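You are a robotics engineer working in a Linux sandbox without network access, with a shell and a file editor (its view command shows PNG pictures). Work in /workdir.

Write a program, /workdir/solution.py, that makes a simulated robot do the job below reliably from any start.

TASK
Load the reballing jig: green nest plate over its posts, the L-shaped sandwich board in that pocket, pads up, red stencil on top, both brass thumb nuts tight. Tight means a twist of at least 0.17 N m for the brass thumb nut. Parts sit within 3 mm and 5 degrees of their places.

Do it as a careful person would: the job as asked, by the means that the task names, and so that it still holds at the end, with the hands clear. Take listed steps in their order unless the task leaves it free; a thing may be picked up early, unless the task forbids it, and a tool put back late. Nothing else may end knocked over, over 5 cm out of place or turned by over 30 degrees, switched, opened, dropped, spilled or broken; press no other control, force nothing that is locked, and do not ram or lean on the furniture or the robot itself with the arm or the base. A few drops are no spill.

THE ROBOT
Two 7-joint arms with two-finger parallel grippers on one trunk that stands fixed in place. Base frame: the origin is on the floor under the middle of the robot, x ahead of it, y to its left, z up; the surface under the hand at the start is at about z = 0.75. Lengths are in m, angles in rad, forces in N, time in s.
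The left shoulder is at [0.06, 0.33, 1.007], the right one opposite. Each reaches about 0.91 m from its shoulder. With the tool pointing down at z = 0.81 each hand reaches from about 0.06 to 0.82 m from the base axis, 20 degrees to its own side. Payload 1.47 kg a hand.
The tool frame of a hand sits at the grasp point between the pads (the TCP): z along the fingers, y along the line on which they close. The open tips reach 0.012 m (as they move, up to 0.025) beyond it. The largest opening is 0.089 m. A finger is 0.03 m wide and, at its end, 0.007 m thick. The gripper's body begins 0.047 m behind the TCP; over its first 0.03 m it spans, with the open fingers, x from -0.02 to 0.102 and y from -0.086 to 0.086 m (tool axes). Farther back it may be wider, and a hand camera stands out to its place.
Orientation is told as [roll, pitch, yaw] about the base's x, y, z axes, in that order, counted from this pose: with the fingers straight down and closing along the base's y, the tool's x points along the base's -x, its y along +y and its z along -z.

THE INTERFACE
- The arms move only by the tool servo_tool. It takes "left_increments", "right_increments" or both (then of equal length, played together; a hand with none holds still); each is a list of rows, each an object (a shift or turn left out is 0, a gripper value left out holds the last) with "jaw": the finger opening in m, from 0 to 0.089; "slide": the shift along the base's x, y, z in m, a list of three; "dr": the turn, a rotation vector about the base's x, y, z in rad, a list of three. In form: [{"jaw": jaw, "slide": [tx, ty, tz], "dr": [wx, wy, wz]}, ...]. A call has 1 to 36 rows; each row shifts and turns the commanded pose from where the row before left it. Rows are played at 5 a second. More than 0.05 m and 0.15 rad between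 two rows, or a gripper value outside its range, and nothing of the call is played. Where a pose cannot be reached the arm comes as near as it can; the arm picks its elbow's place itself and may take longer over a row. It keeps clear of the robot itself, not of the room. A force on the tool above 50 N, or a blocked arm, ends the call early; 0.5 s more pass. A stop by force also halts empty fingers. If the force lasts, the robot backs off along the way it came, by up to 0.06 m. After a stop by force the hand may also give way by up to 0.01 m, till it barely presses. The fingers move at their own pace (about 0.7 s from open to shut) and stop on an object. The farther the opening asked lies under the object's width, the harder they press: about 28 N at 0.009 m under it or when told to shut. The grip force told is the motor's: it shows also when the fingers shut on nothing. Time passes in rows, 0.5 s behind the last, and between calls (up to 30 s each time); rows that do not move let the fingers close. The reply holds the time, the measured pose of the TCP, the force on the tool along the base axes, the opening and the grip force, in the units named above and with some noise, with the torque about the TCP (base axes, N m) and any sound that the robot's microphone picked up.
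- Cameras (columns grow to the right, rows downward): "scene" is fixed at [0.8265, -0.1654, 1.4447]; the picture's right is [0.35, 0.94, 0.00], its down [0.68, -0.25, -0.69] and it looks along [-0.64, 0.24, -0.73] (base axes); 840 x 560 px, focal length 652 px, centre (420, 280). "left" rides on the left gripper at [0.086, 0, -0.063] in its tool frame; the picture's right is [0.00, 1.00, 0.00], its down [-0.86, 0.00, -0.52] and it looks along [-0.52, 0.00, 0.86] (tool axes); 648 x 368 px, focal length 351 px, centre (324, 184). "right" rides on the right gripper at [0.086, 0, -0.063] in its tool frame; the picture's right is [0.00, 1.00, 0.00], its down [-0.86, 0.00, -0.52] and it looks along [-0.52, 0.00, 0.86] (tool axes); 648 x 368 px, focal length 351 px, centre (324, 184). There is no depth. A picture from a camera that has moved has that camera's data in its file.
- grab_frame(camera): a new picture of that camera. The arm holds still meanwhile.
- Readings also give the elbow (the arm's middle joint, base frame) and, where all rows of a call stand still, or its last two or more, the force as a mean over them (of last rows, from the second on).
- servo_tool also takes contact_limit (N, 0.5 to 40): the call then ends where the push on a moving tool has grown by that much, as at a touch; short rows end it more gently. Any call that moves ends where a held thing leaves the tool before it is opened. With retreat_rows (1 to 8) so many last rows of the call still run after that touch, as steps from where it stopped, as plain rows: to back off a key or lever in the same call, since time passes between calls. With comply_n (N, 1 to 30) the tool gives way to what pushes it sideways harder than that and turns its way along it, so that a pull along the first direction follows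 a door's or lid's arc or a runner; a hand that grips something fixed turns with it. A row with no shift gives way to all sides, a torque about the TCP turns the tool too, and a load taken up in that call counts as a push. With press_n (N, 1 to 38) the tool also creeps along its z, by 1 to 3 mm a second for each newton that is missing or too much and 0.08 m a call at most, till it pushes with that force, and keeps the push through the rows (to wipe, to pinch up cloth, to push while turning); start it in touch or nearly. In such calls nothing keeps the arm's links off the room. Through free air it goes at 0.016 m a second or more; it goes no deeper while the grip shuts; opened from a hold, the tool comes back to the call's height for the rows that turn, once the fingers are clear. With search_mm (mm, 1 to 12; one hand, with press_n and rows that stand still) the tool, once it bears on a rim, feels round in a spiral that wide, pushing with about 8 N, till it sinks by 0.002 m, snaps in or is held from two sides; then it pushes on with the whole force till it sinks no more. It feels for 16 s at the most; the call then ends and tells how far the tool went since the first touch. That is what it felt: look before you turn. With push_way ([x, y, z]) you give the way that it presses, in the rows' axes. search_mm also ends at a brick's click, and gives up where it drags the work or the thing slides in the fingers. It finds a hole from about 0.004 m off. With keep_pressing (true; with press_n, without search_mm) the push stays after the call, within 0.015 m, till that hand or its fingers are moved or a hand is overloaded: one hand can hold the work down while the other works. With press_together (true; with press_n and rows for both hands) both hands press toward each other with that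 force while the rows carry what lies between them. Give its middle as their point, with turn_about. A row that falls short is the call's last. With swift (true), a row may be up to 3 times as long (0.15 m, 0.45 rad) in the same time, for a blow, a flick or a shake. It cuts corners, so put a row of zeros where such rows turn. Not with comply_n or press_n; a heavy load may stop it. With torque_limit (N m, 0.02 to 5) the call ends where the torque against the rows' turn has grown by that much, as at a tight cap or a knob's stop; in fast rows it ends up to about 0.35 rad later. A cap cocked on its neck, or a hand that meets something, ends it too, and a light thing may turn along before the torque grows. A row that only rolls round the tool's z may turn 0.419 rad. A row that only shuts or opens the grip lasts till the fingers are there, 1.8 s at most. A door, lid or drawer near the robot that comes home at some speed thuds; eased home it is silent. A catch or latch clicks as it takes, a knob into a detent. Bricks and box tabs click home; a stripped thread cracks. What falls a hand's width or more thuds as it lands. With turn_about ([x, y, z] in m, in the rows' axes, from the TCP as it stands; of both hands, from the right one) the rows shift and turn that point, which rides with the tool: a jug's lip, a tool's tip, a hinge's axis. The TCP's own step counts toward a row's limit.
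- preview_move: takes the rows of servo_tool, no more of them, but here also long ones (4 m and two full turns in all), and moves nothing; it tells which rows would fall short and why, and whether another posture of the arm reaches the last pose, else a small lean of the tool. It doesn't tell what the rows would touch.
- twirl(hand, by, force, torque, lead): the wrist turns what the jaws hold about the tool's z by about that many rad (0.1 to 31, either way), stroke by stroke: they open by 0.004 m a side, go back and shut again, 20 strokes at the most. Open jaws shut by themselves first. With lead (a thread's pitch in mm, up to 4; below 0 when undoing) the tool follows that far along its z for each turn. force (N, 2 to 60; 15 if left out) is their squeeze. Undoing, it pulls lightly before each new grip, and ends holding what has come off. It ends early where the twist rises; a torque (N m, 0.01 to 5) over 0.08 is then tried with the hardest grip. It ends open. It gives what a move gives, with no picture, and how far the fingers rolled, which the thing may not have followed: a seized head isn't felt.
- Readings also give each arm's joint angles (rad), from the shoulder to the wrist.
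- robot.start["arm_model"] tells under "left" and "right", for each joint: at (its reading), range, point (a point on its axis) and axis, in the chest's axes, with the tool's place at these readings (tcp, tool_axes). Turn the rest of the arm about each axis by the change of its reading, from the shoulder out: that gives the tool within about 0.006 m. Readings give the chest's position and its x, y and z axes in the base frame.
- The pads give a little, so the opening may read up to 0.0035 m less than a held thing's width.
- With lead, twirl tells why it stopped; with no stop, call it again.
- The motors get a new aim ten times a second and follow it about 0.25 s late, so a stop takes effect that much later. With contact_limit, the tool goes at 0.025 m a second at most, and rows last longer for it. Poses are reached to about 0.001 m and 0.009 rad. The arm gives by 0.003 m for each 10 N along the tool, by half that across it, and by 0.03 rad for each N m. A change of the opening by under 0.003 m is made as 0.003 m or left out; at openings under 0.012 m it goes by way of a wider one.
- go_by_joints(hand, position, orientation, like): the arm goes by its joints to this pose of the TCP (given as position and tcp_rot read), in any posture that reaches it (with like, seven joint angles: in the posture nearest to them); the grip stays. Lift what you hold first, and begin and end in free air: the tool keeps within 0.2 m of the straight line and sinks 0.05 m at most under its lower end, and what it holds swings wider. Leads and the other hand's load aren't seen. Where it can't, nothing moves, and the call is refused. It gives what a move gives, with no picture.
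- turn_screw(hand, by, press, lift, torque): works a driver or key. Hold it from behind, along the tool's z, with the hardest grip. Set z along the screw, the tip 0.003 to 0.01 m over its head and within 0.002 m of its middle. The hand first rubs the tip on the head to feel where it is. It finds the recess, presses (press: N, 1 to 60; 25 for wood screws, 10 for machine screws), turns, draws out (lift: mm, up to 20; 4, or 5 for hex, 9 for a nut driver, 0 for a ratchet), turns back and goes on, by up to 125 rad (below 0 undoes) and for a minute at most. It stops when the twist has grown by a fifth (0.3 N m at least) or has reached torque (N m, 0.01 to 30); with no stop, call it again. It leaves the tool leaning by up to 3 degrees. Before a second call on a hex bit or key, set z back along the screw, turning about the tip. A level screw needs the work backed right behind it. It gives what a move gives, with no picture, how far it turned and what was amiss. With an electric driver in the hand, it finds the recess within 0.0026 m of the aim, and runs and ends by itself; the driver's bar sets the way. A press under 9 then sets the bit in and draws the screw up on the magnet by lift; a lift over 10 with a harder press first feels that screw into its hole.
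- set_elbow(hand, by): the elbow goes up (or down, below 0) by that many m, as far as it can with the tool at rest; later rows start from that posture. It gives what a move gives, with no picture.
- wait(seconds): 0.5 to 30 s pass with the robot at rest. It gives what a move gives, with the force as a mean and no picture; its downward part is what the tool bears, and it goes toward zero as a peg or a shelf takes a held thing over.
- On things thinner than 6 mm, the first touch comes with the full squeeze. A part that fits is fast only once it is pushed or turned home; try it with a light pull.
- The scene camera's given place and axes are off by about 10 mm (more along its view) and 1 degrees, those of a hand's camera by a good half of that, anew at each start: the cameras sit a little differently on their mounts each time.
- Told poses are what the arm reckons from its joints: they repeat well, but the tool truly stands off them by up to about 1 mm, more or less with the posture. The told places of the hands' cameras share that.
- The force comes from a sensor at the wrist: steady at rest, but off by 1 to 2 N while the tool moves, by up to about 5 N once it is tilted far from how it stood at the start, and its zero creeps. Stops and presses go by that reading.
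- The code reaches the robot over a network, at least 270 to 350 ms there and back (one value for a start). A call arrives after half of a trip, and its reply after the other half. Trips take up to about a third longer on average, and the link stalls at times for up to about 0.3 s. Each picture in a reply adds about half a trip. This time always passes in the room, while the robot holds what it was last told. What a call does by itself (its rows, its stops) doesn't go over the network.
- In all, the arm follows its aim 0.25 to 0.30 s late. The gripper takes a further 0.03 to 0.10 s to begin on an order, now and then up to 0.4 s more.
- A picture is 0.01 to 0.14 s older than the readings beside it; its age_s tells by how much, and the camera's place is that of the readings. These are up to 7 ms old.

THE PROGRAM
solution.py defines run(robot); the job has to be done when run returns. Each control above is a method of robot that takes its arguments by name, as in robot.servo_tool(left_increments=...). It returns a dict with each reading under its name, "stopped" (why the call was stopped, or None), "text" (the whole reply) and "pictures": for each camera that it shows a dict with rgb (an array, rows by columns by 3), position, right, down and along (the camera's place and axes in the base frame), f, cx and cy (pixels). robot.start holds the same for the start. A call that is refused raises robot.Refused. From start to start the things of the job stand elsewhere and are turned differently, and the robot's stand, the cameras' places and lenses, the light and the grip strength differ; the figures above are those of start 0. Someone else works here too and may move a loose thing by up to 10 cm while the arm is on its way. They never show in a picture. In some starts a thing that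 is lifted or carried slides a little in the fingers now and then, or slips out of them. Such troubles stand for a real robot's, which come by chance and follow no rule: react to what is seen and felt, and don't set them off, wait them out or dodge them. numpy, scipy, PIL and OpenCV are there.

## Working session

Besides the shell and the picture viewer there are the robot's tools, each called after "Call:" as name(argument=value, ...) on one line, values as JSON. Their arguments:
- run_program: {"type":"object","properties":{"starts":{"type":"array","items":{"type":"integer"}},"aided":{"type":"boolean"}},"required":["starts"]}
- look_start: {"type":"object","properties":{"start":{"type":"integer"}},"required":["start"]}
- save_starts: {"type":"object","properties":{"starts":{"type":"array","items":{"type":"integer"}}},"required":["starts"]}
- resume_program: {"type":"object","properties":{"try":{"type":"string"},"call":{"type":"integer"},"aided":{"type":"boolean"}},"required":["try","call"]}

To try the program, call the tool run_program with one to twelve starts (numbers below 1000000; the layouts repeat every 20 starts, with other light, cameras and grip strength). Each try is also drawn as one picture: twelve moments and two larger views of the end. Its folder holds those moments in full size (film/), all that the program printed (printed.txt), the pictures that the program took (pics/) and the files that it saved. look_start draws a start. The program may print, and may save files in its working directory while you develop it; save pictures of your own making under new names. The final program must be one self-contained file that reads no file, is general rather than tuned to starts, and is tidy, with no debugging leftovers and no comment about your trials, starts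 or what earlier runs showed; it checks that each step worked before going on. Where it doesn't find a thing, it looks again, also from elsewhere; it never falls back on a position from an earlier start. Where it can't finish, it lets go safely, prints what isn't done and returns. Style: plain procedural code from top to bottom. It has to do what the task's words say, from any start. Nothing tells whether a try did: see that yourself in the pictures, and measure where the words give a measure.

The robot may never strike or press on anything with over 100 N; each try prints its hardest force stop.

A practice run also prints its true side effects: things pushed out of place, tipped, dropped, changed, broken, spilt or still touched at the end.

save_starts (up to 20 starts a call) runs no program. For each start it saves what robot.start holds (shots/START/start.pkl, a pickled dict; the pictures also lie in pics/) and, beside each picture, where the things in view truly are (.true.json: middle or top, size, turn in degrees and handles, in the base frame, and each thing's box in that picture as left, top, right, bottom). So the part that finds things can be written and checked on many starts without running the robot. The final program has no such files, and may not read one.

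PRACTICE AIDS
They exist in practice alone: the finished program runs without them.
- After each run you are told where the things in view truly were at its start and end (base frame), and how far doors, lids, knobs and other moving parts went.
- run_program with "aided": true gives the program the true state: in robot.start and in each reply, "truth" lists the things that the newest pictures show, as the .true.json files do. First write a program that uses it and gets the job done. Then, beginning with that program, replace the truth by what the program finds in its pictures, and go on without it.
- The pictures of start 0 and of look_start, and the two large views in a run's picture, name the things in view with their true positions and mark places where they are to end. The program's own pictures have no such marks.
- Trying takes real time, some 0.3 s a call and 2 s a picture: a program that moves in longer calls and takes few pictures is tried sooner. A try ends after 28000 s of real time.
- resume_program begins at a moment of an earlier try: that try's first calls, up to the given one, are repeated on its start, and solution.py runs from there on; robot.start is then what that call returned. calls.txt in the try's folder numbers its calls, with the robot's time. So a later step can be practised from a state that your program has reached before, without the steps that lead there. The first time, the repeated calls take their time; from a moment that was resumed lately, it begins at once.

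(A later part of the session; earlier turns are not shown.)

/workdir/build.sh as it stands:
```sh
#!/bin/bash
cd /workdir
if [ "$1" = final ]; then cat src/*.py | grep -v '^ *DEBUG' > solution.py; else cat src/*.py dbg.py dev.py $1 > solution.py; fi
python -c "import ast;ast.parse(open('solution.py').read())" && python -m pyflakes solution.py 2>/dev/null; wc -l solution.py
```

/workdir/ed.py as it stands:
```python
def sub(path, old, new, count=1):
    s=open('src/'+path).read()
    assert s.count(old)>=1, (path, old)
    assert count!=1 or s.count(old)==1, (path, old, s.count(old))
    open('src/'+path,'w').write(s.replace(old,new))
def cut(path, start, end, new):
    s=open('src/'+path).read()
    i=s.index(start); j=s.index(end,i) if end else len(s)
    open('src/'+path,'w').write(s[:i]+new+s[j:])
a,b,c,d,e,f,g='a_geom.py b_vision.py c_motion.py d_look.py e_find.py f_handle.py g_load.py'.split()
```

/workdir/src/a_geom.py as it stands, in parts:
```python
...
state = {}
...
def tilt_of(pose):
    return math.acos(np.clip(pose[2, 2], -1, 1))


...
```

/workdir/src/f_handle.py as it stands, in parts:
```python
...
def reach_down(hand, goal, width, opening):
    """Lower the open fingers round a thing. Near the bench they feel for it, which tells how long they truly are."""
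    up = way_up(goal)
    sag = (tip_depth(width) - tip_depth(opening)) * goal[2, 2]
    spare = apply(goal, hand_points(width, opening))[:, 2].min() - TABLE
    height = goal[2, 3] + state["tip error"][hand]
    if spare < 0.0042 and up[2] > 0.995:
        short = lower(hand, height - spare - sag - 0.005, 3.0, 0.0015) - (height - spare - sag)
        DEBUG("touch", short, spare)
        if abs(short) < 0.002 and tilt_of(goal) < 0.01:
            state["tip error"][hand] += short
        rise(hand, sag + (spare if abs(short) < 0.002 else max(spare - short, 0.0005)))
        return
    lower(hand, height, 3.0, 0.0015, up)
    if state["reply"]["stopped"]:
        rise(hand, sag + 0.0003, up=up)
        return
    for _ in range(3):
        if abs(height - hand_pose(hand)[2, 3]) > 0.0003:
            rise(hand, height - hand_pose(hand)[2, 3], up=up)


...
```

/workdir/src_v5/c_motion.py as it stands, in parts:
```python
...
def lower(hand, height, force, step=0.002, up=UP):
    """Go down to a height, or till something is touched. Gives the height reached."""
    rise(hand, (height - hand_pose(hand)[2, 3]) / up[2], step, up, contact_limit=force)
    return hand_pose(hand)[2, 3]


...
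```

```bash
cd /workdir && for s in 1200 1203 1205 1212; do echo == $s; grep -n 'turn_over' runs/039_start$s/debug.txt | cut -c1-330 | tail -12; grep handover runs/039_start$s/debug.txt; done
```

```text
== 1200
97:   . 187.2 load_jig>mount>turn_over>set_opening l [379.4  20.9 874.4] rot [0.06 1.56 1.62] F [-0.9  0.3  0.4] w 0.0181 g 18 q [1.8, -1.9, -2.1, 2.6, -0.7, 0.2, -1.4] r [385.9 -22.4 920.4] rot [-2.96  1.57  1.75] F [1.1 0.7 0.3] w 0.0300 g 20 q [0.2, 0.2, 0.0, 2.6, 1.8, 1.5, -2.8] 
98:   . 188.5 load_jig>mount>turn_over>set_opening l [379.7  20.9 874.4] rot [0.13 1.56 1.7 ] F [ 0.  -0.2  0.4] w 0.0181 g 19 q [1.8, -1.9, -2.1, 2.6, -0.7, 0.2, -1.4] r [385.6 -22.3 920.3] rot [-2.95  1.57  1.76] F [0.2 1.3 0.3] w 0.0459 g 0 q [0.2, 0.2, 0.0, 2.6, 1.8, 1.5, -2.8] 
99:   . 189.6 load_jig>mount>turn_over>set_opening l [379.6  20.9 874.4] rot [0.12 1.56 1.69] F [-0.1 -0.2  0.4] w 0.0181 g 19 q [1.8, -1.9, -2.1, 2.6, -0.7, 0.2, -1.4] r [385.6 -22.3 920.3] rot [-2.94  1.57  1.78] F [0.2 1.2 0.3] w 0.0459 g 0 q [0.2, 0.2, 0.0, 2.6, 1.8, 1.5, -2.8] 
100:   . 191.9 load_jig>mount>turn_over>move l [379.6  20.9 874.4] rot [0.12 1.56 1.69] F [-0.1 -0.2  0.2] w 0.0181 g 19 q [1.8, -1.9, -2.1, 2.6, -0.7, 0.2, -1.4] r [385.4 -82.4 920.2] rot [-2.93  1.57  1.78] F [0.2 1.1 0.5] w 0.0459 g 0 q [0.1, 0.2, -0.1, 2.6, 1.6, 1.6, -2.8] 
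200:   . 322.3 turn_over>travel>pass_over>move l [385.4  22.  918.8] rot [1.19 1.57 2.76] F [ 0.  -0.3  0. ] w 0.0300 g 21 q [-1.3, 1.8, 1.2, 2.7, -0.6, 0.2, -1.4] 
201:   . 328.3 move_aside>turn_over>pass_over>move l [385.4  22.  918.9] rot [0.99 1.57 2.56] F [ 0.2 -0.3  0. ] w 0.0300 g 21 q [-1.3, 1.8, 1.2, 2.7, -0.6, 0.2, -1.4] r [379.1 -60.  874.9] rot [-2.62  1.57  2.1 ] F [0.4 1.4 0.6] w 0.0335 g 0 q [1.5, -2.0, -2.1, 2.6, -0.9, 0.5, -1.3] 
202:   . 331.3 mount>move_aside>turn_over>move l [385.3  21.8 918.9] rot [0.99 1.57 2.56] F [-0.2 -0.4  0.1] w 0.0300 g 21 q [-1.3, 1.8, 1.2, 2.7, -0.6, 0.2, -1.4] r [379.3 -22.8 875.2] rot [-0.47  1.57 -2.04] F [0.1 1.2 0.7] w 0.0335 g 0 q [1.8, -1.9, -2.1, 2.6, -0.7, 0.2, -1.4] 
204:   . 332.9 mount>move_aside>turn_over>set_opening l [385.2  21.8 918.9] rot [1.02 1.57 2.59] F [-0.4  0.2  0.1] w 0.0300 g 22 q [-1.3, 1.8, 1.2, 2.7, -0.6, 0.2, -1.4] r [379.4 -22.9 875.3] rot [-0.56  1.57 -2.14] F [0.7 0.7 0.7] w 0.0181 g 23 q [1.8, -1.9, -2.1, 2.6, -0.7, 0.2, -1.4] 
205:   . 333.9 mount>move_aside>turn_over>set_opening l [385.2  21.8 918.9] rot [0.93 1.57 2.49] F [-0.7 -0.8  0.1] w 0.0300 g 22 q [-1.3, 1.8, 1.2, 2.7, -0.6, 0.2, -1.4] r [379.4 -22.8 875.2] rot [-0.55  1.56 -2.13] F [0.9 1.7 0.7] w 0.0181 g 23 q [1.8, -1.9, -2.1, 2.6, -0.7, 0.2, -1.4] 
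206:   . 335.2 mount>move_aside>turn_over>set_opening l [385.2  21.8 918.8] rot [0.91 1.57 2.48] F [ 0.1 -0.3  0.4] w 0.0459 g 0 q [-1.3, 1.8, 1.2, 2.7, -0.6, 0.2, -1.4] r [379.2 -22.8 875.2] rot [-0.49  1.57 -2.06] F [0.2 1.3 0.4] w 0.0181 g 23 q [1.8, -1.9, -2.1, 2.6, -0.7, 0.2, -1.4] 
207:   . 336.3 mount>move_aside>turn_over>set_opening l [385.2  21.8 918.9] rot [0.92 1.56 2.49] F [ 0.2 -0.5  0.2] w 0.0459 g 0 q [-1.3, 1.8, 1.2, 2.7, -0.6, 0.2, -1.4] r [379.2 -22.8 875.2] rot [-0.48  1.56 -2.05] F [0.  1.4 0.4] w 0.0181 g 23 q [1.8, -1.9, -2.1, 2.6, -0.7, 0.2, -1.4] 
208:   . 338.6 mount>move_aside>turn_over>move l [384.5  82.2 919. ] rot [0.96 1.56 2.53] F [ 0.2 -0.4  0.3] w 0.0459 g 0 q [-1.6, 1.8, 1.2, 2.7, -0.5, 0.4, -1.5] r [379.2 -22.8 875.2] rot [-0.48  1.56 -2.05] F [0.3 1.2 0.7] w 0.0181 g 23 q [1.8, -1.9, -2.1, 2.6, -0.7, 0.2, -1.4] 
[185] handover [0.2 0.1 0.2] [ 0.02 -0.23 -0.01] [-0.3  0.7  0.2] [-0.04  0.15 -0.04]
[331] handover [-0.1 -0.   1.2] [ 0.2  -0.33  0.08] [ 0.2 -0.1 -0.1] [ 0.1  -0.15  0.23]
== 1203
99:   . 197.3 load_jig>mount>turn_over>set_opening l [391.4  19.3 964.2] rot [-0.74  1.56  0.84] F [2.  0.9 1.8] w 0.0181 g 26 q [1.9, -1.5, -1.6, 2.7, 0.3, 0.1, -1.9] r [385.1 -22.4 920.8] rot [1.85 1.57 0.28] F [-1.7  0.4 -0.5] w 0.0300 g 27 q [2.1, -1.7, -1.9, 2.2, -2.9, -0.4, 1.1] 
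100:   . 198.6 load_jig>mount>turn_over>set_opening l [390.7  19.3 964.1] rot [-0.68  1.56  0.89] F [0.2 0.9 1.5] w 0.0181 g 25 q [1.9, -1.5, -1.6, 2.7, 0.3, 0.1, -1.9] r [385.2 -22.4 920.8] rot [1.81 1.57 0.24] F [-0.2  0.  -0.1] w 0.0460 g 0 q [2.1, -1.7, -1.9, 2.2, -2.9, -0.4, 1.1] 
101:   . 199.6 load_jig>mount>turn_over>set_opening l [390.9  19.3 964.2] rot [-0.69  1.56  0.88] F [0.1 1.  1.4] w 0.0181 g 25 q [1.9, -1.5, -1.6, 2.7, 0.3, 0.1, -1.9] r [385.1 -22.4 920.8] rot [1.85 1.57 0.28] F [ 0.1  0.2 -0.3] w 0.0460 g 0 q [2.1, -1.7, -1.9, 2.2, -2.9, -0.4, 1.1] 
102:   . 201.9 load_jig>mount>turn_over>move l [390.8  19.3 964.1] rot [-0.68  1.56  0.89] F [0.2 1.  1.4] w 0.0181 g 25 q [1.9, -1.5, -1.6, 2.7, 0.3, 0.1, -1.9] r [385.  -82.3 921. ] rot [1.78 1.57 0.21] F [0.  0.3 0.1] w 0.0460 g 0 q [2.0, -1.5, -2.0, 2.2, -2.7, -0.6, 0.9] 
156:   . 274.3 turn_over>travel>pass_over>move l [386.1  21.2 919.2] rot [-2.22  1.57 -0.64] F [0.2 1.2 1.2] w 0.0300 g 24 q [1.8, -1.7, -1.9, 2.7, -0.3, 0.2, -1.6] 
157:   . 279.1 move_aside>turn_over>pass_over>move l [385.9  21.2 919.2] rot [-1.99  1.57 -0.41] F [0.  0.9 1.3] w 0.0300 g 24 q [1.8, -1.7, -1.9, 2.7, -0.3, 0.2, -1.6] r [392.7 -60.2 965.7] rot [1.6  1.57 0.04] F [-0.5 -0.1 -0.1] w 0.0340 g 0 q [1.7, -1.5, -1.6, 2.7, 0.2, 0.3, -1.9] 
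158:   . 282.2 mount>move_aside>turn_over>move l [385.9  21.1 919.2] rot [-1.96  1.57 -0.39] F [-0.2  1.   1.1] w 0.0300 g 24 q [1.8, -1.7, -1.9, 2.7, -0.3, 0.2, -1.6] r [392.7 -21.2 965.7] rot [ 1.34  1.57 -0.22] F [ 0.  -0.3 -0.2] w 0.0340 g 0 q [1.9, -1.6, -1.6, 2.7, 0.2, 0.2, -1.9] 
160:   . 283.6 mount>move_aside>turn_over>set_opening l [386.3  21.2 919.2] rot [-2.1   1.57 -0.53] F [1.4 1.8 1.3] w 0.0300 g 25 q [1.8, -1.7, -1.9, 2.7, -0.3, 0.2, -1.6] r [392.2 -21.2 965.6] rot [ 1.16  1.57 -0.4 ] F [-1.4 -0.8  0.1] w 0.0181 g 25 q [1.9, -1.6, -1.6, 2.7, 0.2, 0.2, -1.9] 
161:   . 284.6 mount>move_aside>turn_over>set_opening l [386.3  21.2 919.2] rot [-2.16  1.57 -0.58] F [1.8 1.7 1.1] w 0.0300 g 24 q [1.8, -1.7, -1.9, 2.7, -0.3, 0.2, -1.6] r [392.2 -21.2 965.6] rot [ 1.12  1.57 -0.45] F [-1.8 -1.  -0.2] w 0.0181 g 24 q [1.9, -1.6, -1.6, 2.7, 0.2, 0.2, -1.9] 
162:   . 285.9 mount>move_aside>turn_over>set_opening l [386.4  21.2 919.3] rot [-2.21  1.57 -0.64] F [0.2 1.1 1.3] w 0.0460 g 0 q [1.8, -1.7, -1.9, 2.7, -0.3, 0.2, -1.6] r [392.7 -21.4 965.6] rot [ 1.26  1.57 -0.3 ] F [ 0.2 -0.2 -0.3] w 0.0181 g 24 q [1.9, -1.6, -1.6, 2.7, 0.2, 0.2, -1.9] 
163:   . 286.9 mount>move_aside>turn_over>set_opening l [386.   21.  919.4] rot [-2.16  1.57 -0.59] F [0.1 1.1 1.3] w 0.0460 g 0 q [1.8, -1.7, -1.9, 2.7, -0.3, 0.2, -1.6] r [392.6 -21.3 965.6] rot [ 1.29  1.57 -0.28] F [ 0.4 -0.1 -0.1] w 0.0181 g 24 q [1.9, -1.6, -1.6, 2.7, 0.2, 0.2, -1.9] 
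164:   . 289.2 mount>move_aside>turn_over>move l [386.1  81.  918.9] rot [-2.01  1.57 -0.44] F [0.  1.1 1.3] w 0.0460 g 0 q [1.6, -1.7, -1.9, 2.7, -0.3, 0.4, -1.6] r [392.6 -21.3 965.6] rot [ 1.28  1.57 -0.28] F [ 0.3  0.  -0.2] w 0.0181 g 24 q [1.9, -1.6, -1.6, 2.7, 0.2, 0.2, -1.9] 
[195] handover [ 0.3 -1.   0.3] [-0.02 -0.31 -0.26] [-0.8 -0.5  0.4] [-0.05  0.06  0.09]
[282] handover [-0.4  0.1 -0.4] [-0.09  0.11 -0.07] [ 0.1  0.3 -0.2] [-0.18  0.08 -0.2 ]
== 1205
171:   . 312.6 load_jig>mount>turn_over>set_opening l [642.5  21.6 918.9] rot [-1.36  1.57  0.21] F [1.1 0.5 0.8] w 0.0179 g 25 q [-0.6, 1.1, 1.0, 1.6, 1.0, 0.9, -2.3] r [648.9 -21.8 875.8] rot [2.66 1.57 1.09] F [-1.6  1.4 -0.4] w 0.0301 g 25 q [2.4, -1.6, -1.8, 1.6, 0.3, 0.7, -2.0] 
172:   . 313.8 load_jig>mount>turn_over>set_opening l [642.1  22.3 918.6] rot [-1.35  1.57  0.23] F [-0.1  0.8  0.2] w 0.0461 g 0 q [-0.6, 1.1, 1.0, 1.6, 1.0, 0.9, -2.3] r [649.2 -21.9 875.9] rot [2.81 1.57 1.25] F [-0.4  0.9 -0.5] w 0.0301 g 26 q [2.4, -1.6, -1.8, 1.6, 0.3, 0.7, -2.0] 
173:   . 314.9 load_jig>mount>turn_over>set_opening l [642.2  22.3 918.7] rot [-1.37  1.57  0.2 ] F [-0.1  0.7  0.3] w 0.0461 g 0 q [-0.6, 1.1, 1.0, 1.6, 1.0, 0.9, -2.3] r [649.2 -21.9 875.9] rot [2.8  1.57 1.23] F [-0.2  0.8 -0.6] w 0.0301 g 26 q [2.4, -1.6, -1.8, 1.6, 0.3, 0.7, -2.0] 
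174:   . 317.3 load_jig>mount>turn_over>move l [641.5  82.5 918.9] rot [-1.33  1.57  0.25] F [-0.2  0.9  0.2] w 0.0461 g 0 q [-0.7, 1.1, 0.9, 1.7, 1.0, 1.0, -2.3] r [649.2 -21.8 875.9] rot [2.8  1.57 1.23] F [-0.4  0.7 -0.6] w 0.0301 g 26 q [2.4, -1.6, -1.8, 1.6, 0.3, 0.7, -2.0] 
222:   . 392.5 turn_over>travel>pass_over>move l [641.1  21.9 918.2] rot [ 2.17  1.56 -2.54] F [-0.5  0.9  0.1] w 0.0179 g 25 q [-0.8, 1.8, 1.5, 1.7, -0.2, 0.6, -1.6] 
223:   . 397.5 move_aside>turn_over>pass_over>move l [640.6  21.6 918.3] rot [ 1.97  1.56 -2.74] F [-0.5  0.7  0.1] w 0.0179 g 26 q [-0.8, 1.8, 1.5, 1.7, -0.2, 0.6, -1.6] r [649.8 -61.3 965.6] rot [-0.79  1.56 -2.36] F [-0.2  0.7 -0.6] w 0.0461 g 0 q [2.4, -1.2, -1.9, 1.7, 0.7, 0.8, -2.0] 
224:   . 400.5 mount>move_aside>turn_over>move l [640.5  21.6 918.3] rot [ 1.94  1.57 -2.76] F [-0.4  0.9  0.1] w 0.0179 g 25 q [-0.8, 1.8, 1.5, 1.7, -0.2, 0.6, -1.6] r [648.1 -20.9 964.8] rot [-1.83  1.57  2.89] F [-0.4  0.8 -0.1] w 0.0461 g 0 q [2.4, -1.2, -1.9, 1.7, 0.7, 0.8, -2.0] 
226:   . 402.0 mount>move_aside>turn_over>set_opening l [641.3  21.9 918. ] rot [ 1.85  1.56 -2.86] F [ 1.5  1.  -0.5] w 0.0179 g 26 q [-0.8, 1.8, 1.5, 1.7, -0.2, 0.6, -1.6] r [647.6 -20.8 965. ] rot [-1.78  1.57  2.93] F [-2.8  0.6 -0.2] w 0.0301 g 25 q [2.4, -1.2, -1.9, 1.7, 0.7, 0.8, -2.0] 
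227:   . 403.0 mount>move_aside>turn_over>set_opening l [641.2  21.8 918. ] rot [ 1.85  1.56 -2.86] F [ 2.   1.2 -0.3] w 0.0179 g 25 q [-0.8, 1.8, 1.5, 1.7, -0.2, 0.6, -1.6] r [647.9 -21.  965.1] rot [-1.76  1.56  2.96] F [-2.9  0.5 -0.2] w 0.0301 g 25 q [2.4, -1.2, -1.9, 1.7, 0.7, 0.8, -2.0] 
228:   . 404.5 mount>move_aside>turn_over>set_opening l [640.6  21.5 918.3] rot [ 1.86  1.56 -2.85] F [-0.2  0.9  0.2] w 0.0461 g 0 q [-0.8, 1.8, 1.5, 1.7, -0.2, 0.6, -1.6] r [648.3 -21.  964.9] rot [-1.81  1.57  2.9 ] F [ 0.   0.9 -0.2] w 0.0301 g 25 q [2.4, -1.2, -1.9, 1.7, 0.7, 0.8, -2.0] 
229:   . 405.5 mount>move_aside>turn_over>set_opening l [640.6  21.6 918.2] rot [ 1.84  1.56 -2.86] F [-0.4  0.9  0.3] w 0.0461 g 0 q [-0.8, 1.8, 1.5, 1.7, -0.2, 0.6, -1.6] r [648.3 -21.  965. ] rot [-1.8   1.57  2.91] F [-0.2  0.9 -0.3] w 0.0301 g 24 q [2.4, -1.2, -1.9, 1.7, 0.7, 0.8, -2.0] 
230:   . 407.9 mount>move_aside>turn_over>move l [640.2  82.  918.3] rot [ 1.84  1.56 -2.86] F [-0.2  0.6  0.4] w 0.0461 g 0 q [-0.9, 1.8, 1.5, 1.7, -0.2, 0.7, -1.6] r [648.3 -20.9 965. ] rot [-1.81  1.57  2.91] F [-0.3  1.  -0.2] w 0.0301 g 25 q [2.4, -1.2, -1.9, 1.7, 0.7, 0.8, -2.0] 
[310] handover [-1.2  0.1  0.5] [ 0.14 -0.1   0.01] [ 0.3 -0.3  0.3] [-0.07 -0.04 -0.09]
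[400] handover [ 0.3 -0.5 -0.8] [-0.01  0.26  0.17] [0.5 0.6 0.8] [-0.19  0.1   0.26]
== 1212
104:   . 241.7 load_jig>mount>turn_over>set_opening l [491.9  23.1 963.8] rot [-0.99  1.57  0.58] F [ 0.5  5.3 -1.9] w 0.0180 g 20 q [2.0, -1.5, -1.6, 2.4, 0.3, 0.3, -1.9] r [485.3 -21.7 919.8] rot [2.27 1.57 0.7 ] F [ 2.5 -0.4 -0.3] w 0.0300 g 22 q [-0.1, 0.9, 0.3, 1.9, -1.6, -1.3, 0.3] 
105:   . 243.0 load_jig>mount>turn_over>set_opening l [492.4  23.3 963.7] rot [-1.18  1.56  0.39] F [ 3.5  4.5 -2. ] w 0.0180 g 20 q [2.0, -1.5, -1.6, 2.4, 0.3, 0.3, -1.9] r [484.4 -21.3 920. ] rot [2.24 1.57 0.68] F [-0.3  0.  -0.2] w 0.0461 g 0 q [-0.1, 0.9, 0.3, 1.9, -1.6, -1.3, 0.3] 
106:   . 244.1 load_jig>mount>turn_over>set_opening l [492.3  23.3 963.6] rot [-1.17  1.57  0.4 ] F [ 3.3  4.5 -1.9] w 0.0180 g 20 q [2.0, -1.5, -1.6, 2.4, 0.3, 0.3, -1.9] r [484.4 -21.3 920. ] rot [2.27 1.57 0.7 ] F [-0.3  0.1 -0.2] w 0.0461 g 0 q [-0.1, 0.9, 0.3, 1.9, -1.6, -1.3, 0.3] 
107:   . 246.4 load_jig>mount>turn_over>move l [492.3  23.2 963.7] rot [-1.18  1.57  0.4 ] F [ 3.6  4.4 -2.1] w 0.0180 g 20 q [2.0, -1.5, -1.6, 2.4, 0.3, 0.3, -1.9] r [484.9 -81.8 919.8] rot [1.85 1.57 0.29] F [-0.2  0.1 -0.1] w 0.0461 g 0 q [-0.2, 0.9, 0.2, 1.9, -1.7, -1.4, 0.4] 
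157:   . 335.5 turn_over>travel>pass_over>move l [487.   25.2 918.8] rot [ 2.01  1.57 -2.7 ] F [ 3.3  4.4 -1.9] w 0.0300 g 22 q [-0.8, 0.8, 1.1, 2.2, 1.3, 0.9, -2.6] 
158:   . 340.4 move_aside>turn_over>pass_over>move l [486.8  25.2 918.7] rot [1.56 1.57 3.13] F [ 3.5  4.3 -2.3] w 0.0300 g 22 q [-0.8, 0.8, 1.1, 2.2, 1.3, 0.9, -2.6] r [491.6 -60.7 964.1] rot [-1.54  1.57 -3.11] F [-0.2  0.1  0. ] w 0.0343 g 0 q [1.9, -1.5, -1.7, 2.4, 0.3, 0.4, -1.9] 
159:   . 343.7 mount>move_aside>turn_over>move l [486.7  24.9 918.7] rot [1.52 1.57 3.09] F [ 3.4  4.3 -2.3] w 0.0300 g 23 q [-0.8, 0.8, 1.1, 2.2, 1.3, 0.9, -2.6] r [491.3 -19.9 965.5] rot [-1.17  1.57 -2.74] F [-0.2 -0.2  0. ] w 0.0343 g 0 q [2.0, -1.5, -1.6, 2.4, 0.3, 0.3, -1.9] 
161:   . 344.9 mount>move_aside>turn_over>set_opening l [486.5  24.8 918.7] rot [1.51 1.57 3.08] F [ 2.9  4.7 -2.5] w 0.0300 g 23 q [-0.8, 0.8, 1.1, 2.2, 1.3, 0.9, -2.6] r [491.4 -20.  965.4] rot [-0.82  1.57 -2.39] F [ 0.3 -0.5 -0.1] w 0.0180 g 20 q [2.0, -1.5, -1.6, 2.4, 0.3, 0.3, -1.9] 
162:   . 346.0 mount>move_aside>turn_over>set_opening l [486.5  24.8 918.7] rot [1.52 1.57 3.1 ] F [ 2.6  4.2 -2.3] w 0.0300 g 22 q [-0.8, 0.8, 1.1, 2.2, 1.3, 0.9, -2.6] r [491.4 -20.  965.4] rot [-0.61  1.57 -2.17] F [ 0.5  0.  -0.1] w 0.0180 g 20 q [2.0, -1.5, -1.6, 2.4, 0.3, 0.3, -1.9] 
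163:   . 347.3 mount>move_aside>turn_over>set_opening l [486.6  24.9 918.7] rot [1.53 1.57 3.1 ] F [ 3.3  4.3 -2.4] w 0.0461 g 0 q [-0.8, 0.8, 1.1, 2.2, 1.3, 0.9, -2.6] r [491.2 -19.9 965.4] rot [-1.06  1.57 -2.62] F [-0.4  0.   0. ] w 0.0180 g 21 q [2.0, -1.5, -1.6, 2.4, 0.3, 0.3, -1.9] 
164:   . 348.4 mount>move_aside>turn_over>set_opening l [486.5  24.9 918.7] rot [1.54 1.57 3.11] F [ 3.4  4.3 -2.3] w 0.0461 g 0 q [-0.8, 0.8, 1.1, 2.2, 1.3, 0.9, -2.6] r [491.3 -19.9 965.4] rot [-1.07  1.57 -2.64] F [-0.3  0.   0. ] w 0.0180 g 20 q [2.0, -1.5, -1.6, 2.4, 0.3, 0.3, -1.9] 
165:   . 350.8 mount>move_aside>turn_over>move l [486.1  84.7 918. ] rot [1.47 1.57 3.04] F [ 3.2  4.4 -2.2] w 0.0461 g 0 q [-1.0, 0.7, 1.0, 2.3, 1.2, 1.1, -2.6] r [491.3 -19.9 965.4] rot [-1.07  1.57 -2.64] F [-0.3  0.   0. ] w 0.0180 g 20 q [2.0, -1.5, -1.6, 2.4, 0.3, 0.3, -1.9] 
[239] handover [ 0.3 -0.4  0.6] [ 0.09  0.02 -0.14] [-0.5  0.7  0.6] [-0.27  0.09  0.2 ]
[344] handover [-0.3 -0.1 -0.4] [-0.25  0.03  0.05] [ 0.2 -0.9  1.4] [ 0.05  0.   -0.01]
```

```bash
cd /workdir && for s in 1200 1205; do echo == $s; grep -v '^   \.' runs/039_start$s/debug.txt | cut -c1-220 | grep -B8 -A6 "didn't get hold"; done
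```

```text
== 1200
[234] #19 measure nest left [414.5  20.9 768. ] [ 0.    0.   90.13] share 0.99 | [ 0.2 -0.3  0. ] [0.   0.   0.13]
[247] #20 measure shield right [337.3  -5.6 750. ] [ -0.    -0.   -90.07] share 1.00 | [1.3 0.3 0. ] [ 0.   0.  -0.2]
      TRUE [0.338, -0.005, 0.752] yaw 90.0 tilt 180 [0.75, 0.755]
[247] grip right {'place': (0.021, 0, 0, 0.03), 'side': 0, 'lean': 0, 'slack': 0.012, 'margin': 0.004}
[252] #21 measure shield right [337.7  -5.7 750. ] [  0.     0.   -89.54] share 0.95 | [0.1 0.4 0. ] [0.   0.   0.53]
      TRUE [0.338, -0.005, 0.752] yaw 90.0 tilt 180 [0.75, 0.755]
[260] touch -0.0002 0.0008
[262] reached {'place': (0.021, 0, 0, 0.03), 'side': 0, 'lean': 0, 'slack': 0.012, 'margin': 0.004} -0.0004 0.0008 [-20.6   0.  -26.6] [ 0.  0. -0.]
The fingers didn't get hold of the board.
examined: nothing
[287] #22 examined shield left [300.9 -76.7 759.8] [-0.23 16.99  2.64] share 0.55 | [ 70.7 -37.3   9.8] [-13.54  13.27  91.46]
      TRUE [0.338, -0.005, 0.752] yaw 90.0 tilt 180 [0.75, 0.755]
      tilt 17 middle [301.6 -76.7 762. ]
[287] #23 examined shield left [336.9  -4.3 750.4] [  0.27  -0.46 -89.89] share 1.00 | [-1.4 -0.8  0.4] [ 0.46 -0.12 -0.35]
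      TRUE [0.338, -0.005, 0.752] yaw 90.0 tilt 180 [0.75, 0.755]
== 1205
[90] #2 measure jig left [715.4  20.1 750. ] [ 0.    0.   89.75] share 1.00 | [-0.1 -0.2  0. ] [ 0.    0.   -0.13]
[90] vote 1.2824771
[90] jig to [672.   0. 750.] [ 0.    0.   89.75] ['board']
[104] #3 measure board right [586.2 -18.1 750. ] [ 0.    0.   44.99] share 0.99 | [-1.7 -1.   0. ] [-0.    0.    0.17]
[104] grip right {'place': (0, 0, 1.5707963267948966, 0.046), 'side': 3.141592653589793, 'lean': 0, 'slack': 0.012, 'margin': 0.004}
[109] #4 measure board right [586.5 -18.  750. ] [ 0.    0.   45.09] share 0.97 | [ 0.3 -0.2  0. ] [0.  0.  0.1]
[117] touch -0.0023 0.0008
[118] reached {'place': (0, 0, 1.5707963267948966, 0.046), 'side': 3.141592653589793, 'lean': 0, 'slack': 0.012, 'margin': 0.004} 0.0001 0.0001 [ -0.1  -0.  -25.2] [ 0.  0. 90.]
The fingers didn't get hold of the board.
[123] jig to [672.   0. 750.] [ 0.    0.   89.75] []
[136] #5 measure jig left [714.5  20.3 750. ] [ 0.    0.   89.72] share 1.00 | [0.2 0.9 0. ] [ 0.    0.   -0.03]
[136] grip left {'place': (0, 0, 0, 0.074), 'side': 0, 'lean': 0.24, 'slack': 0.012, 'margin': 0.004}
[141] #6 measure jig left [714.9  19.9 750. ] [ 0.    0.   89.71] share 1.00 | [-0.4 -0.4  0. ] [ 0.    0.   -0.01]
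[154] touch -0.0002 0.0008
[155] reached {'place': (0, 0, 0, 0.074), 'side': 0, 'lean': 0.24, 'slack': 0.012, 'margin': 0.004} 0.0001 -0.0009 [  1.   0. -22.] [  0.   -13.75  -0.  ]
--
[217] lowered nest 0.0
[223] #15 seated nest left [672.5   4.1 768.6] [ 0.7  -0.08 89.83] share 1.00 | [0.6 0.  0.6] [ 0.4  -0.5  -0.02]
The nest is in its place.
[236] #16 measure board right [584.7 -18.3 750. ] [ 0.    0.   44.94] share 1.00 | [-1.5  1.1  0. ] [ 0.    0.   -0.15]
[236] grip right {'place': (-0.024, 0.006, 0, 0.018), 'side': 3.141592653589793, 'lean': 0, 'slack': 0.012, 'margin': 0.004}
[242] #17 measure board right [584.9 -18.7 750. ] [ 0.    0.   44.67] share 0.96 | [-0.1 -0.4  0. ] [ 0.    0.   -0.27]
[251] touch -0.0021 0.0008
[252] reached {'place': (-0.024, 0.006, 0, 0.018), 'side': 3.141592653589793, 'lean': 0, 'slack': 0.012, 'margin': 0.004} 0.0002 0.0003 [-24.2   6.  -27.1] [  -0.   -0. -180.]
The fingers didn't get hold of the board.
[268] #18 examined board right [584.5 -19.  750.7] [ 0.33  0.25 43.85] share 0.80 | [-0.5  0.1  0.7] [ 0.39  0.1  -0.82]
      tilt 0 middle [584.5 -19.  753. ]
[283] #19 measure board left [585.8 -19.1 750. ] [ 0.    0.   44.63] share 0.93 | [ 0.9 -1.   0. ] [0.   0.   0.78]
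[283] grip left {'place': (-0.024, 0.006, 0, 0.018), 'side': 0, 'lean': 0, 'slack': 0.012, 'margin': 0.004}
[288] #20 measure board left [586.  -19.2 750. ] [ 0.    0.   43.99] share 0.97 | [ 0.  -0.2  0. ] [ 0.    0.   -0.64]
[293] touch 0.0001 0.0008
```

```bash
cd /workdir && grep -B9 -A3 "didn't get hold" runs/039_start1200/debug.txt | cut -c1-260;  grep -B9 -A3 "didn't get hold" runs/039_start1205/debug.txt | cut -c1-260; grep -h touch runs/03[6789]*/debug.txt | awk '{print $3}' | sort -g | awk '{a[NR]=$1} END{print NR; for(i=1;i<=12;i++) printf "%s ", a[i]; print ""; for(i=NR-12;i<=NR;i++) printf "%s ", a[i]; print ""; print a[int(NR/2)]}'
```

```text
[252] #21 measure shield right [337.7  -5.7 750. ] [  0.     0.   -89.54] share 0.95 | [0.1 0.4 0. ] [0.   0.   0.53]
      TRUE [0.338, -0.005, 0.752] yaw 90.0 tilt 180 [0.75, 0.755]
   . 254.3 take>grasp>align>move r [338.4 -26.2 789.7] rot [ 0.    0.   -1.56] F [-0.2  0.2  0.2] w 0.0416 g 0 q [0.4, 0.2, 0.4, 2.5, -0.1, 0.5, -0.6] 
   . 255.6 take>grasp>align>move r [338.8 -27.3 789.8] rot [-0.   -0.   -1.56] F [-0.2  0.3  0.1] w 0.0416 g 0 q [0.4, 0.2, 0.5, 2.5, -0.1, 0.6, -0.7] 
   . 256.9 take>grasp>align>move r [338.4 -26.5 789.8] rot [-0.   -0.   -1.56] F [-0.2  0.3  0.3] w 0.0416 g 0 q [0.4, 0.2, 0.5, 2.5, -0.1, 0.6, -0.7] 
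   . 260.3 grasp>reach_down>lower>rise r [339.  -25.8 774.1] rot [ 0.    0.   -1.56] F [-0.1  0.5  0.5] w 0.0416 g 0 q [0.4, 0.2, 0.4, 2.5, -0.2, 0.5, -0.6] stopped in row 13 (right hand): the force on the tool changed by as much as was asked; the commanded po
[260] touch -0.0002 0.0008
   . 261.6 take>grasp>reach_down>rise r [338.7 -26.3 776.6] rot [ 0.    0.   -1.56] F [-0.1  0.4  0. ] w 0.0416 g 0 q [0.4, 0.2, 0.4, 2.5, -0.2, 0.5, -0.6] 
[262] reached {'place': (0.021, 0, 0, 0.03), 'side': 0, 'lean': 0, 'slack': 0.012, 'margin': 0.004} -0.0004 0.0008 [-20.6   0.  -26.6] [ 0.  0. -0.]
The fingers didn't get hold of the board.
   . 263.8 move_aside>take>grasp>rise r [338.9 -26.1 797.8] rot [ 0.    0.   -1.56] F [-0.1  0.5  0. ] w 0.0416 g 0 q [0.4, 0.1, 0.5, 2.5, -0.1, 0.6, -0.7] 
   . 266.1 examine>travel>park>rise r [338.7 -26.6 899.9] rot [ 0.    0.   -1.56] F [-0.1  0.6 -0.1] w 0.0416 g 0 q [0.4, -0.1, 0.5, 2.4, 0.1, 0.9, -0.8] 
   . 271.0 examine>travel>park>move r [ 330.3 -418.3 1080.1] rot [0.   0.   2.82] F [-0.3  0.3  0.2] w 0.0416 g 0 q [-0.3, -0.7, 0.0, 2.3, 0.0, 1.5, -0.0] 
   . 110.8 take>grasp>align>move r [586.7 -19.2 787.9] rot [ 0.01 -0.   -0.78] F [-0.1 -0.1 -0.1] w 0.0579 g 0 q [0.3, 0.7, 0.3, 1.6, -0.3, 0.9, -1.7] 
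   . 112.1 take>grasp>align>move r [588.1 -18.1 788. ] rot [-0.    0.   -0.78] F [ 0.2 -0.3  0.1] w 0.0579 g 0 q [0.3, 0.7, 0.3, 1.6, -0.3, 0.9, -1.7] 
   . 113.3 take>grasp>align>move r [586.8 -18.9 788.1] rot [ 0.    0.   -0.79] F [-0.1  0.   0.1] w 0.0579 g 0 q [0.3, 0.7, 0.3, 1.6, -0.2, 0.9, -1.7] 
   . 117.1 grasp>reach_down>lower>rise r [587.1 -19.  770.2] rot [ 0.    0.   -0.79] F [-0.1  0.   0.7] w 0.0579 g 0 q [0.3, 0.7, 0.3, 1.6, -0.3, 0.8, -1.7] stopped in row 15 (right hand): the force on the tool changed by as much as was asked; the commanded po
[117] touch -0.0023 0.0008
   . 118.3 take>grasp>reach_down>rise r [586.9 -19.2 775.3] rot [ 0.    0.   -0.79] F [ 0.  -0.1 -0.1] w 0.0579 g 0 q [0.3, 0.7, 0.3, 1.6, -0.3, 0.8, -1.7] 
[118] reached {'place': (0, 0, 1.5707963267948966, 0.046), 'side': 3.141592653589793, 'lean': 0, 'slack': 0.012, 'margin': 0.004} 0.0001 0.0001 [ -0.1  -0.  -25.2] [ 0.  0. 90.]
   . 119.5 move_aside>take>grasp>set_opening r [588.  -18.6 777.8] rot [ 0.    0.   -0.79] F [0.4 0.2 3.6] w 0.0360 g 0 q [0.3, 0.7, 0.3, 1.6, -0.3, 0.9, -1.7] 
   . 120.6 move_aside>take>grasp>set_opening r [588.  -18.6 777.8] rot [ 0.    0.   -0.79] F [0.5 0.3 3.8] w 0.0360 g 0 q [0.3, 0.7, 0.3, 1.6, -0.3, 0.9, -1.7] 
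The fingers didn't get hold of the board.
   . 122.6 move_aside>take>grasp>rise r [587.2 -19.  796.9] rot [ 0.    0.   -0.79] F [0.1 0.  0. ] w 0.0360 g 0 q [0.3, 0.7, 0.3, 1.6, -0.2, 0.9, -1.7] 
[123] jig to [672.   0. 750.] [ 0.    0.   89.75] []
   . 124.9 locate>travel>park>rise r [586.9 -19.  900.3] rot [ 0.    0.   -0.79] F [ 0.   0.  -0.3] w 0.0360 g 0 q [0.3, 0.6, 0.3, 1.5, -0.2, 1.1, -1.7] 
--
   . 244.7 take>grasp>align>move r [564.  -31.9 789.9] rot [ 0.   -0.   -2.37] F [ 0.3 -0.3  0.1] w 0.0296 g 0 q [0.2, 0.6, 0.4, 1.7, -0.3, 0.8, -0.0] 
   . 246.0 take>grasp>align>move r [562.9 -32.9 788.9] rot [-0.    0.   -2.36] F [-0.1 -0.2  0. ] w 0.0296 g 0 q [0.2, 0.6, 0.4, 1.7, -0.3, 0.8, -0.1] 
   . 247.2 take>grasp>align>move r [563.3 -32.5 789.4] rot [ 0.   -0.   -2.37] F [ 0.1 -0.4  0. ] w 0.0296 g 0 q [0.2, 0.6, 0.4, 1.7, -0.3, 0.8, -0.0] 
   . 250.6 grasp>reach_down>lower>rise r [563.2 -32.1 773.4] rot [ 0.   -0.   -2.37] F [ 0.  -0.2  0.2] w 0.0296 g 0 q [0.2, 0.7, 0.4, 1.7, -0.3, 0.8, -0.0] stopped in row 13 (right hand): the force on the tool changed by as much as was asked; the commanded po
[251] touch -0.0021 0.0008
   . 251.8 take>grasp>reach_down>rise r [563.2 -32.2 776.8] rot [ 0.   -0.   -2.37] F [-0.1 -0.3  0. ] w 0.0296 g 0 q [0.2, 0.7, 0.4, 1.7, -0.3, 0.8, -0.0] 
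[252] reached {'place': (-0.024, 0.006, 0, 0.018), 'side': 3.141592653589793, 'lean': 0, 'slack': 0.012, 'margin': 0.004} 0.0002 0.0003 [-24.2   6.  -27.1] [  -0.   -0. -180.]
   . 253.3 mount>take>grasp>set_opening r [563.5 -31.7 778.3] rot [ 0.    0.   -2.37] F [-0.1  0.2  3.2] w 0.0077 g 0 q [0.2, 0.7, 0.4, 1.7, -0.3, 0.8, -0.0] 
   . 254.3 mount>take>grasp>set_opening r [563.5 -31.7 778.3] rot [ 0.    0.   -2.37] F [-0.3  0.   3.2] w 0.0077 g 0 q [0.2, 0.7, 0.4, 1.7, -0.3, 0.8, -0.0] 
The fingers didn't get hold of the board.
   . 256.4 mount>take>grasp>rise r [563.3 -32.  798.5] rot [ 0.   -0.   -2.37] F [ 0.  -0.3 -0.1] w 0.0077 g 0 q [0.2, 0.6, 0.4, 1.7, -0.3, 0.8, -0.1] 
   . 258.0 examine>travel>pass_over>rise r [563.8 -32.2 840. ] rot [ 0.   -0.   -2.37] F [ 0.1 -0.2 -0.1] w 0.0077 g 0 q [0.2, 0.6, 0.4, 1.7, -0.3, 0.9, -0.1] 
   . 260.8 examine>travel>pass_over>move r [582.4 -10.7 869.4] rot [-0.  -0.  -1.3] F [-0.1 -0.5 -0.3] w 0.0888 g 0 q [0.1, 0.7, 0.6, 1.5, -0.4, 1.1, -1.1] 
220
-0.0023 -0.0021 -0.0016 -0.0015 -0.0014 -0.0014 -0.0013 -0.0011 -0.0011 -0.0011 -0.001 -0.0009 
0.0007 0.0007 0.0007 0.0008 0.0008 0.0008 0.0008 0.0009 0.0011 0.0012 0.0012 0.0012 0.0016 
0.0
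```

```bash
cd /workdir && cat > p3.py <<'EOF'
exec(open('ed.py').read())
cut(f, '''        if abs(short) < 0.002 and tilt_of(goal) < 0.01:''', '''    for _ in range(3):
        if abs(height - hand_pose''', '''        on_bench = state["reply"]["stopped"] and short < 0.003
        if on_bench and tilt_of(goal) < 0.01 and abs(state["tip error"][hand] + short) < 0.004:
            state["tip error"][hand] += short
        height += short if on_bench else max(0, short - spare + 0.0005)
    else:
        reached = lower(hand, height, 3.0, 0.0015, up)
        if state["reply"]["stopped"]:
            height = reached + (sag + 0.0003) * up[2]
''')
EOF
python p3.py && sed -n '/^def reach_down/,/^def grasp/p' src/f_handle.py && sed -i 's/^MODES = .*/MODES = ["nest", "stencil", "nest"]/' h7.py && ./build.sh h7.py
```

```text
def reach_down(hand, goal, width, opening):
    """Lower the open fingers round a thing. Near the bench they feel for it, which tells how long they truly are."""
    up = way_up(goal)
    sag = (tip_depth(width) - tip_depth(opening)) * goal[2, 2]
    spare = apply(goal, hand_points(width, opening))[:, 2].min() - TABLE
    height = goal[2, 3] + state["tip error"][hand]
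    if spare < 0.0042 and up[2] > 0.995:
        short = lower(hand, height - spare - sag - 0.005, 3.0, 0.0015) - (height - spare - sag)
        DEBUG("touch", short, spare)
        on_bench = state["reply"]["stopped"] and short < 0.003
        if on_bench and tilt_of(goal) < 0.01 and abs(state["tip error"][hand] + short) < 0.004:
            state["tip error"][hand] += short
        height += short if on_bench else max(0, short - spare + 0.0005)
    else:
        reached = lower(hand, height, 3.0, 0.0015, up)
        if state["reply"]["stopped"]:
            height = reached + (sag + 0.0003) * up[2]
    for _ in range(3):
        if abs(height - hand_pose(hand)[2, 3]) > 0.0003:
            rise(hand, height - hand_pose(hand)[2, 3], up=up)


def grasp(hand, name, grip):
1872 solution.py
```

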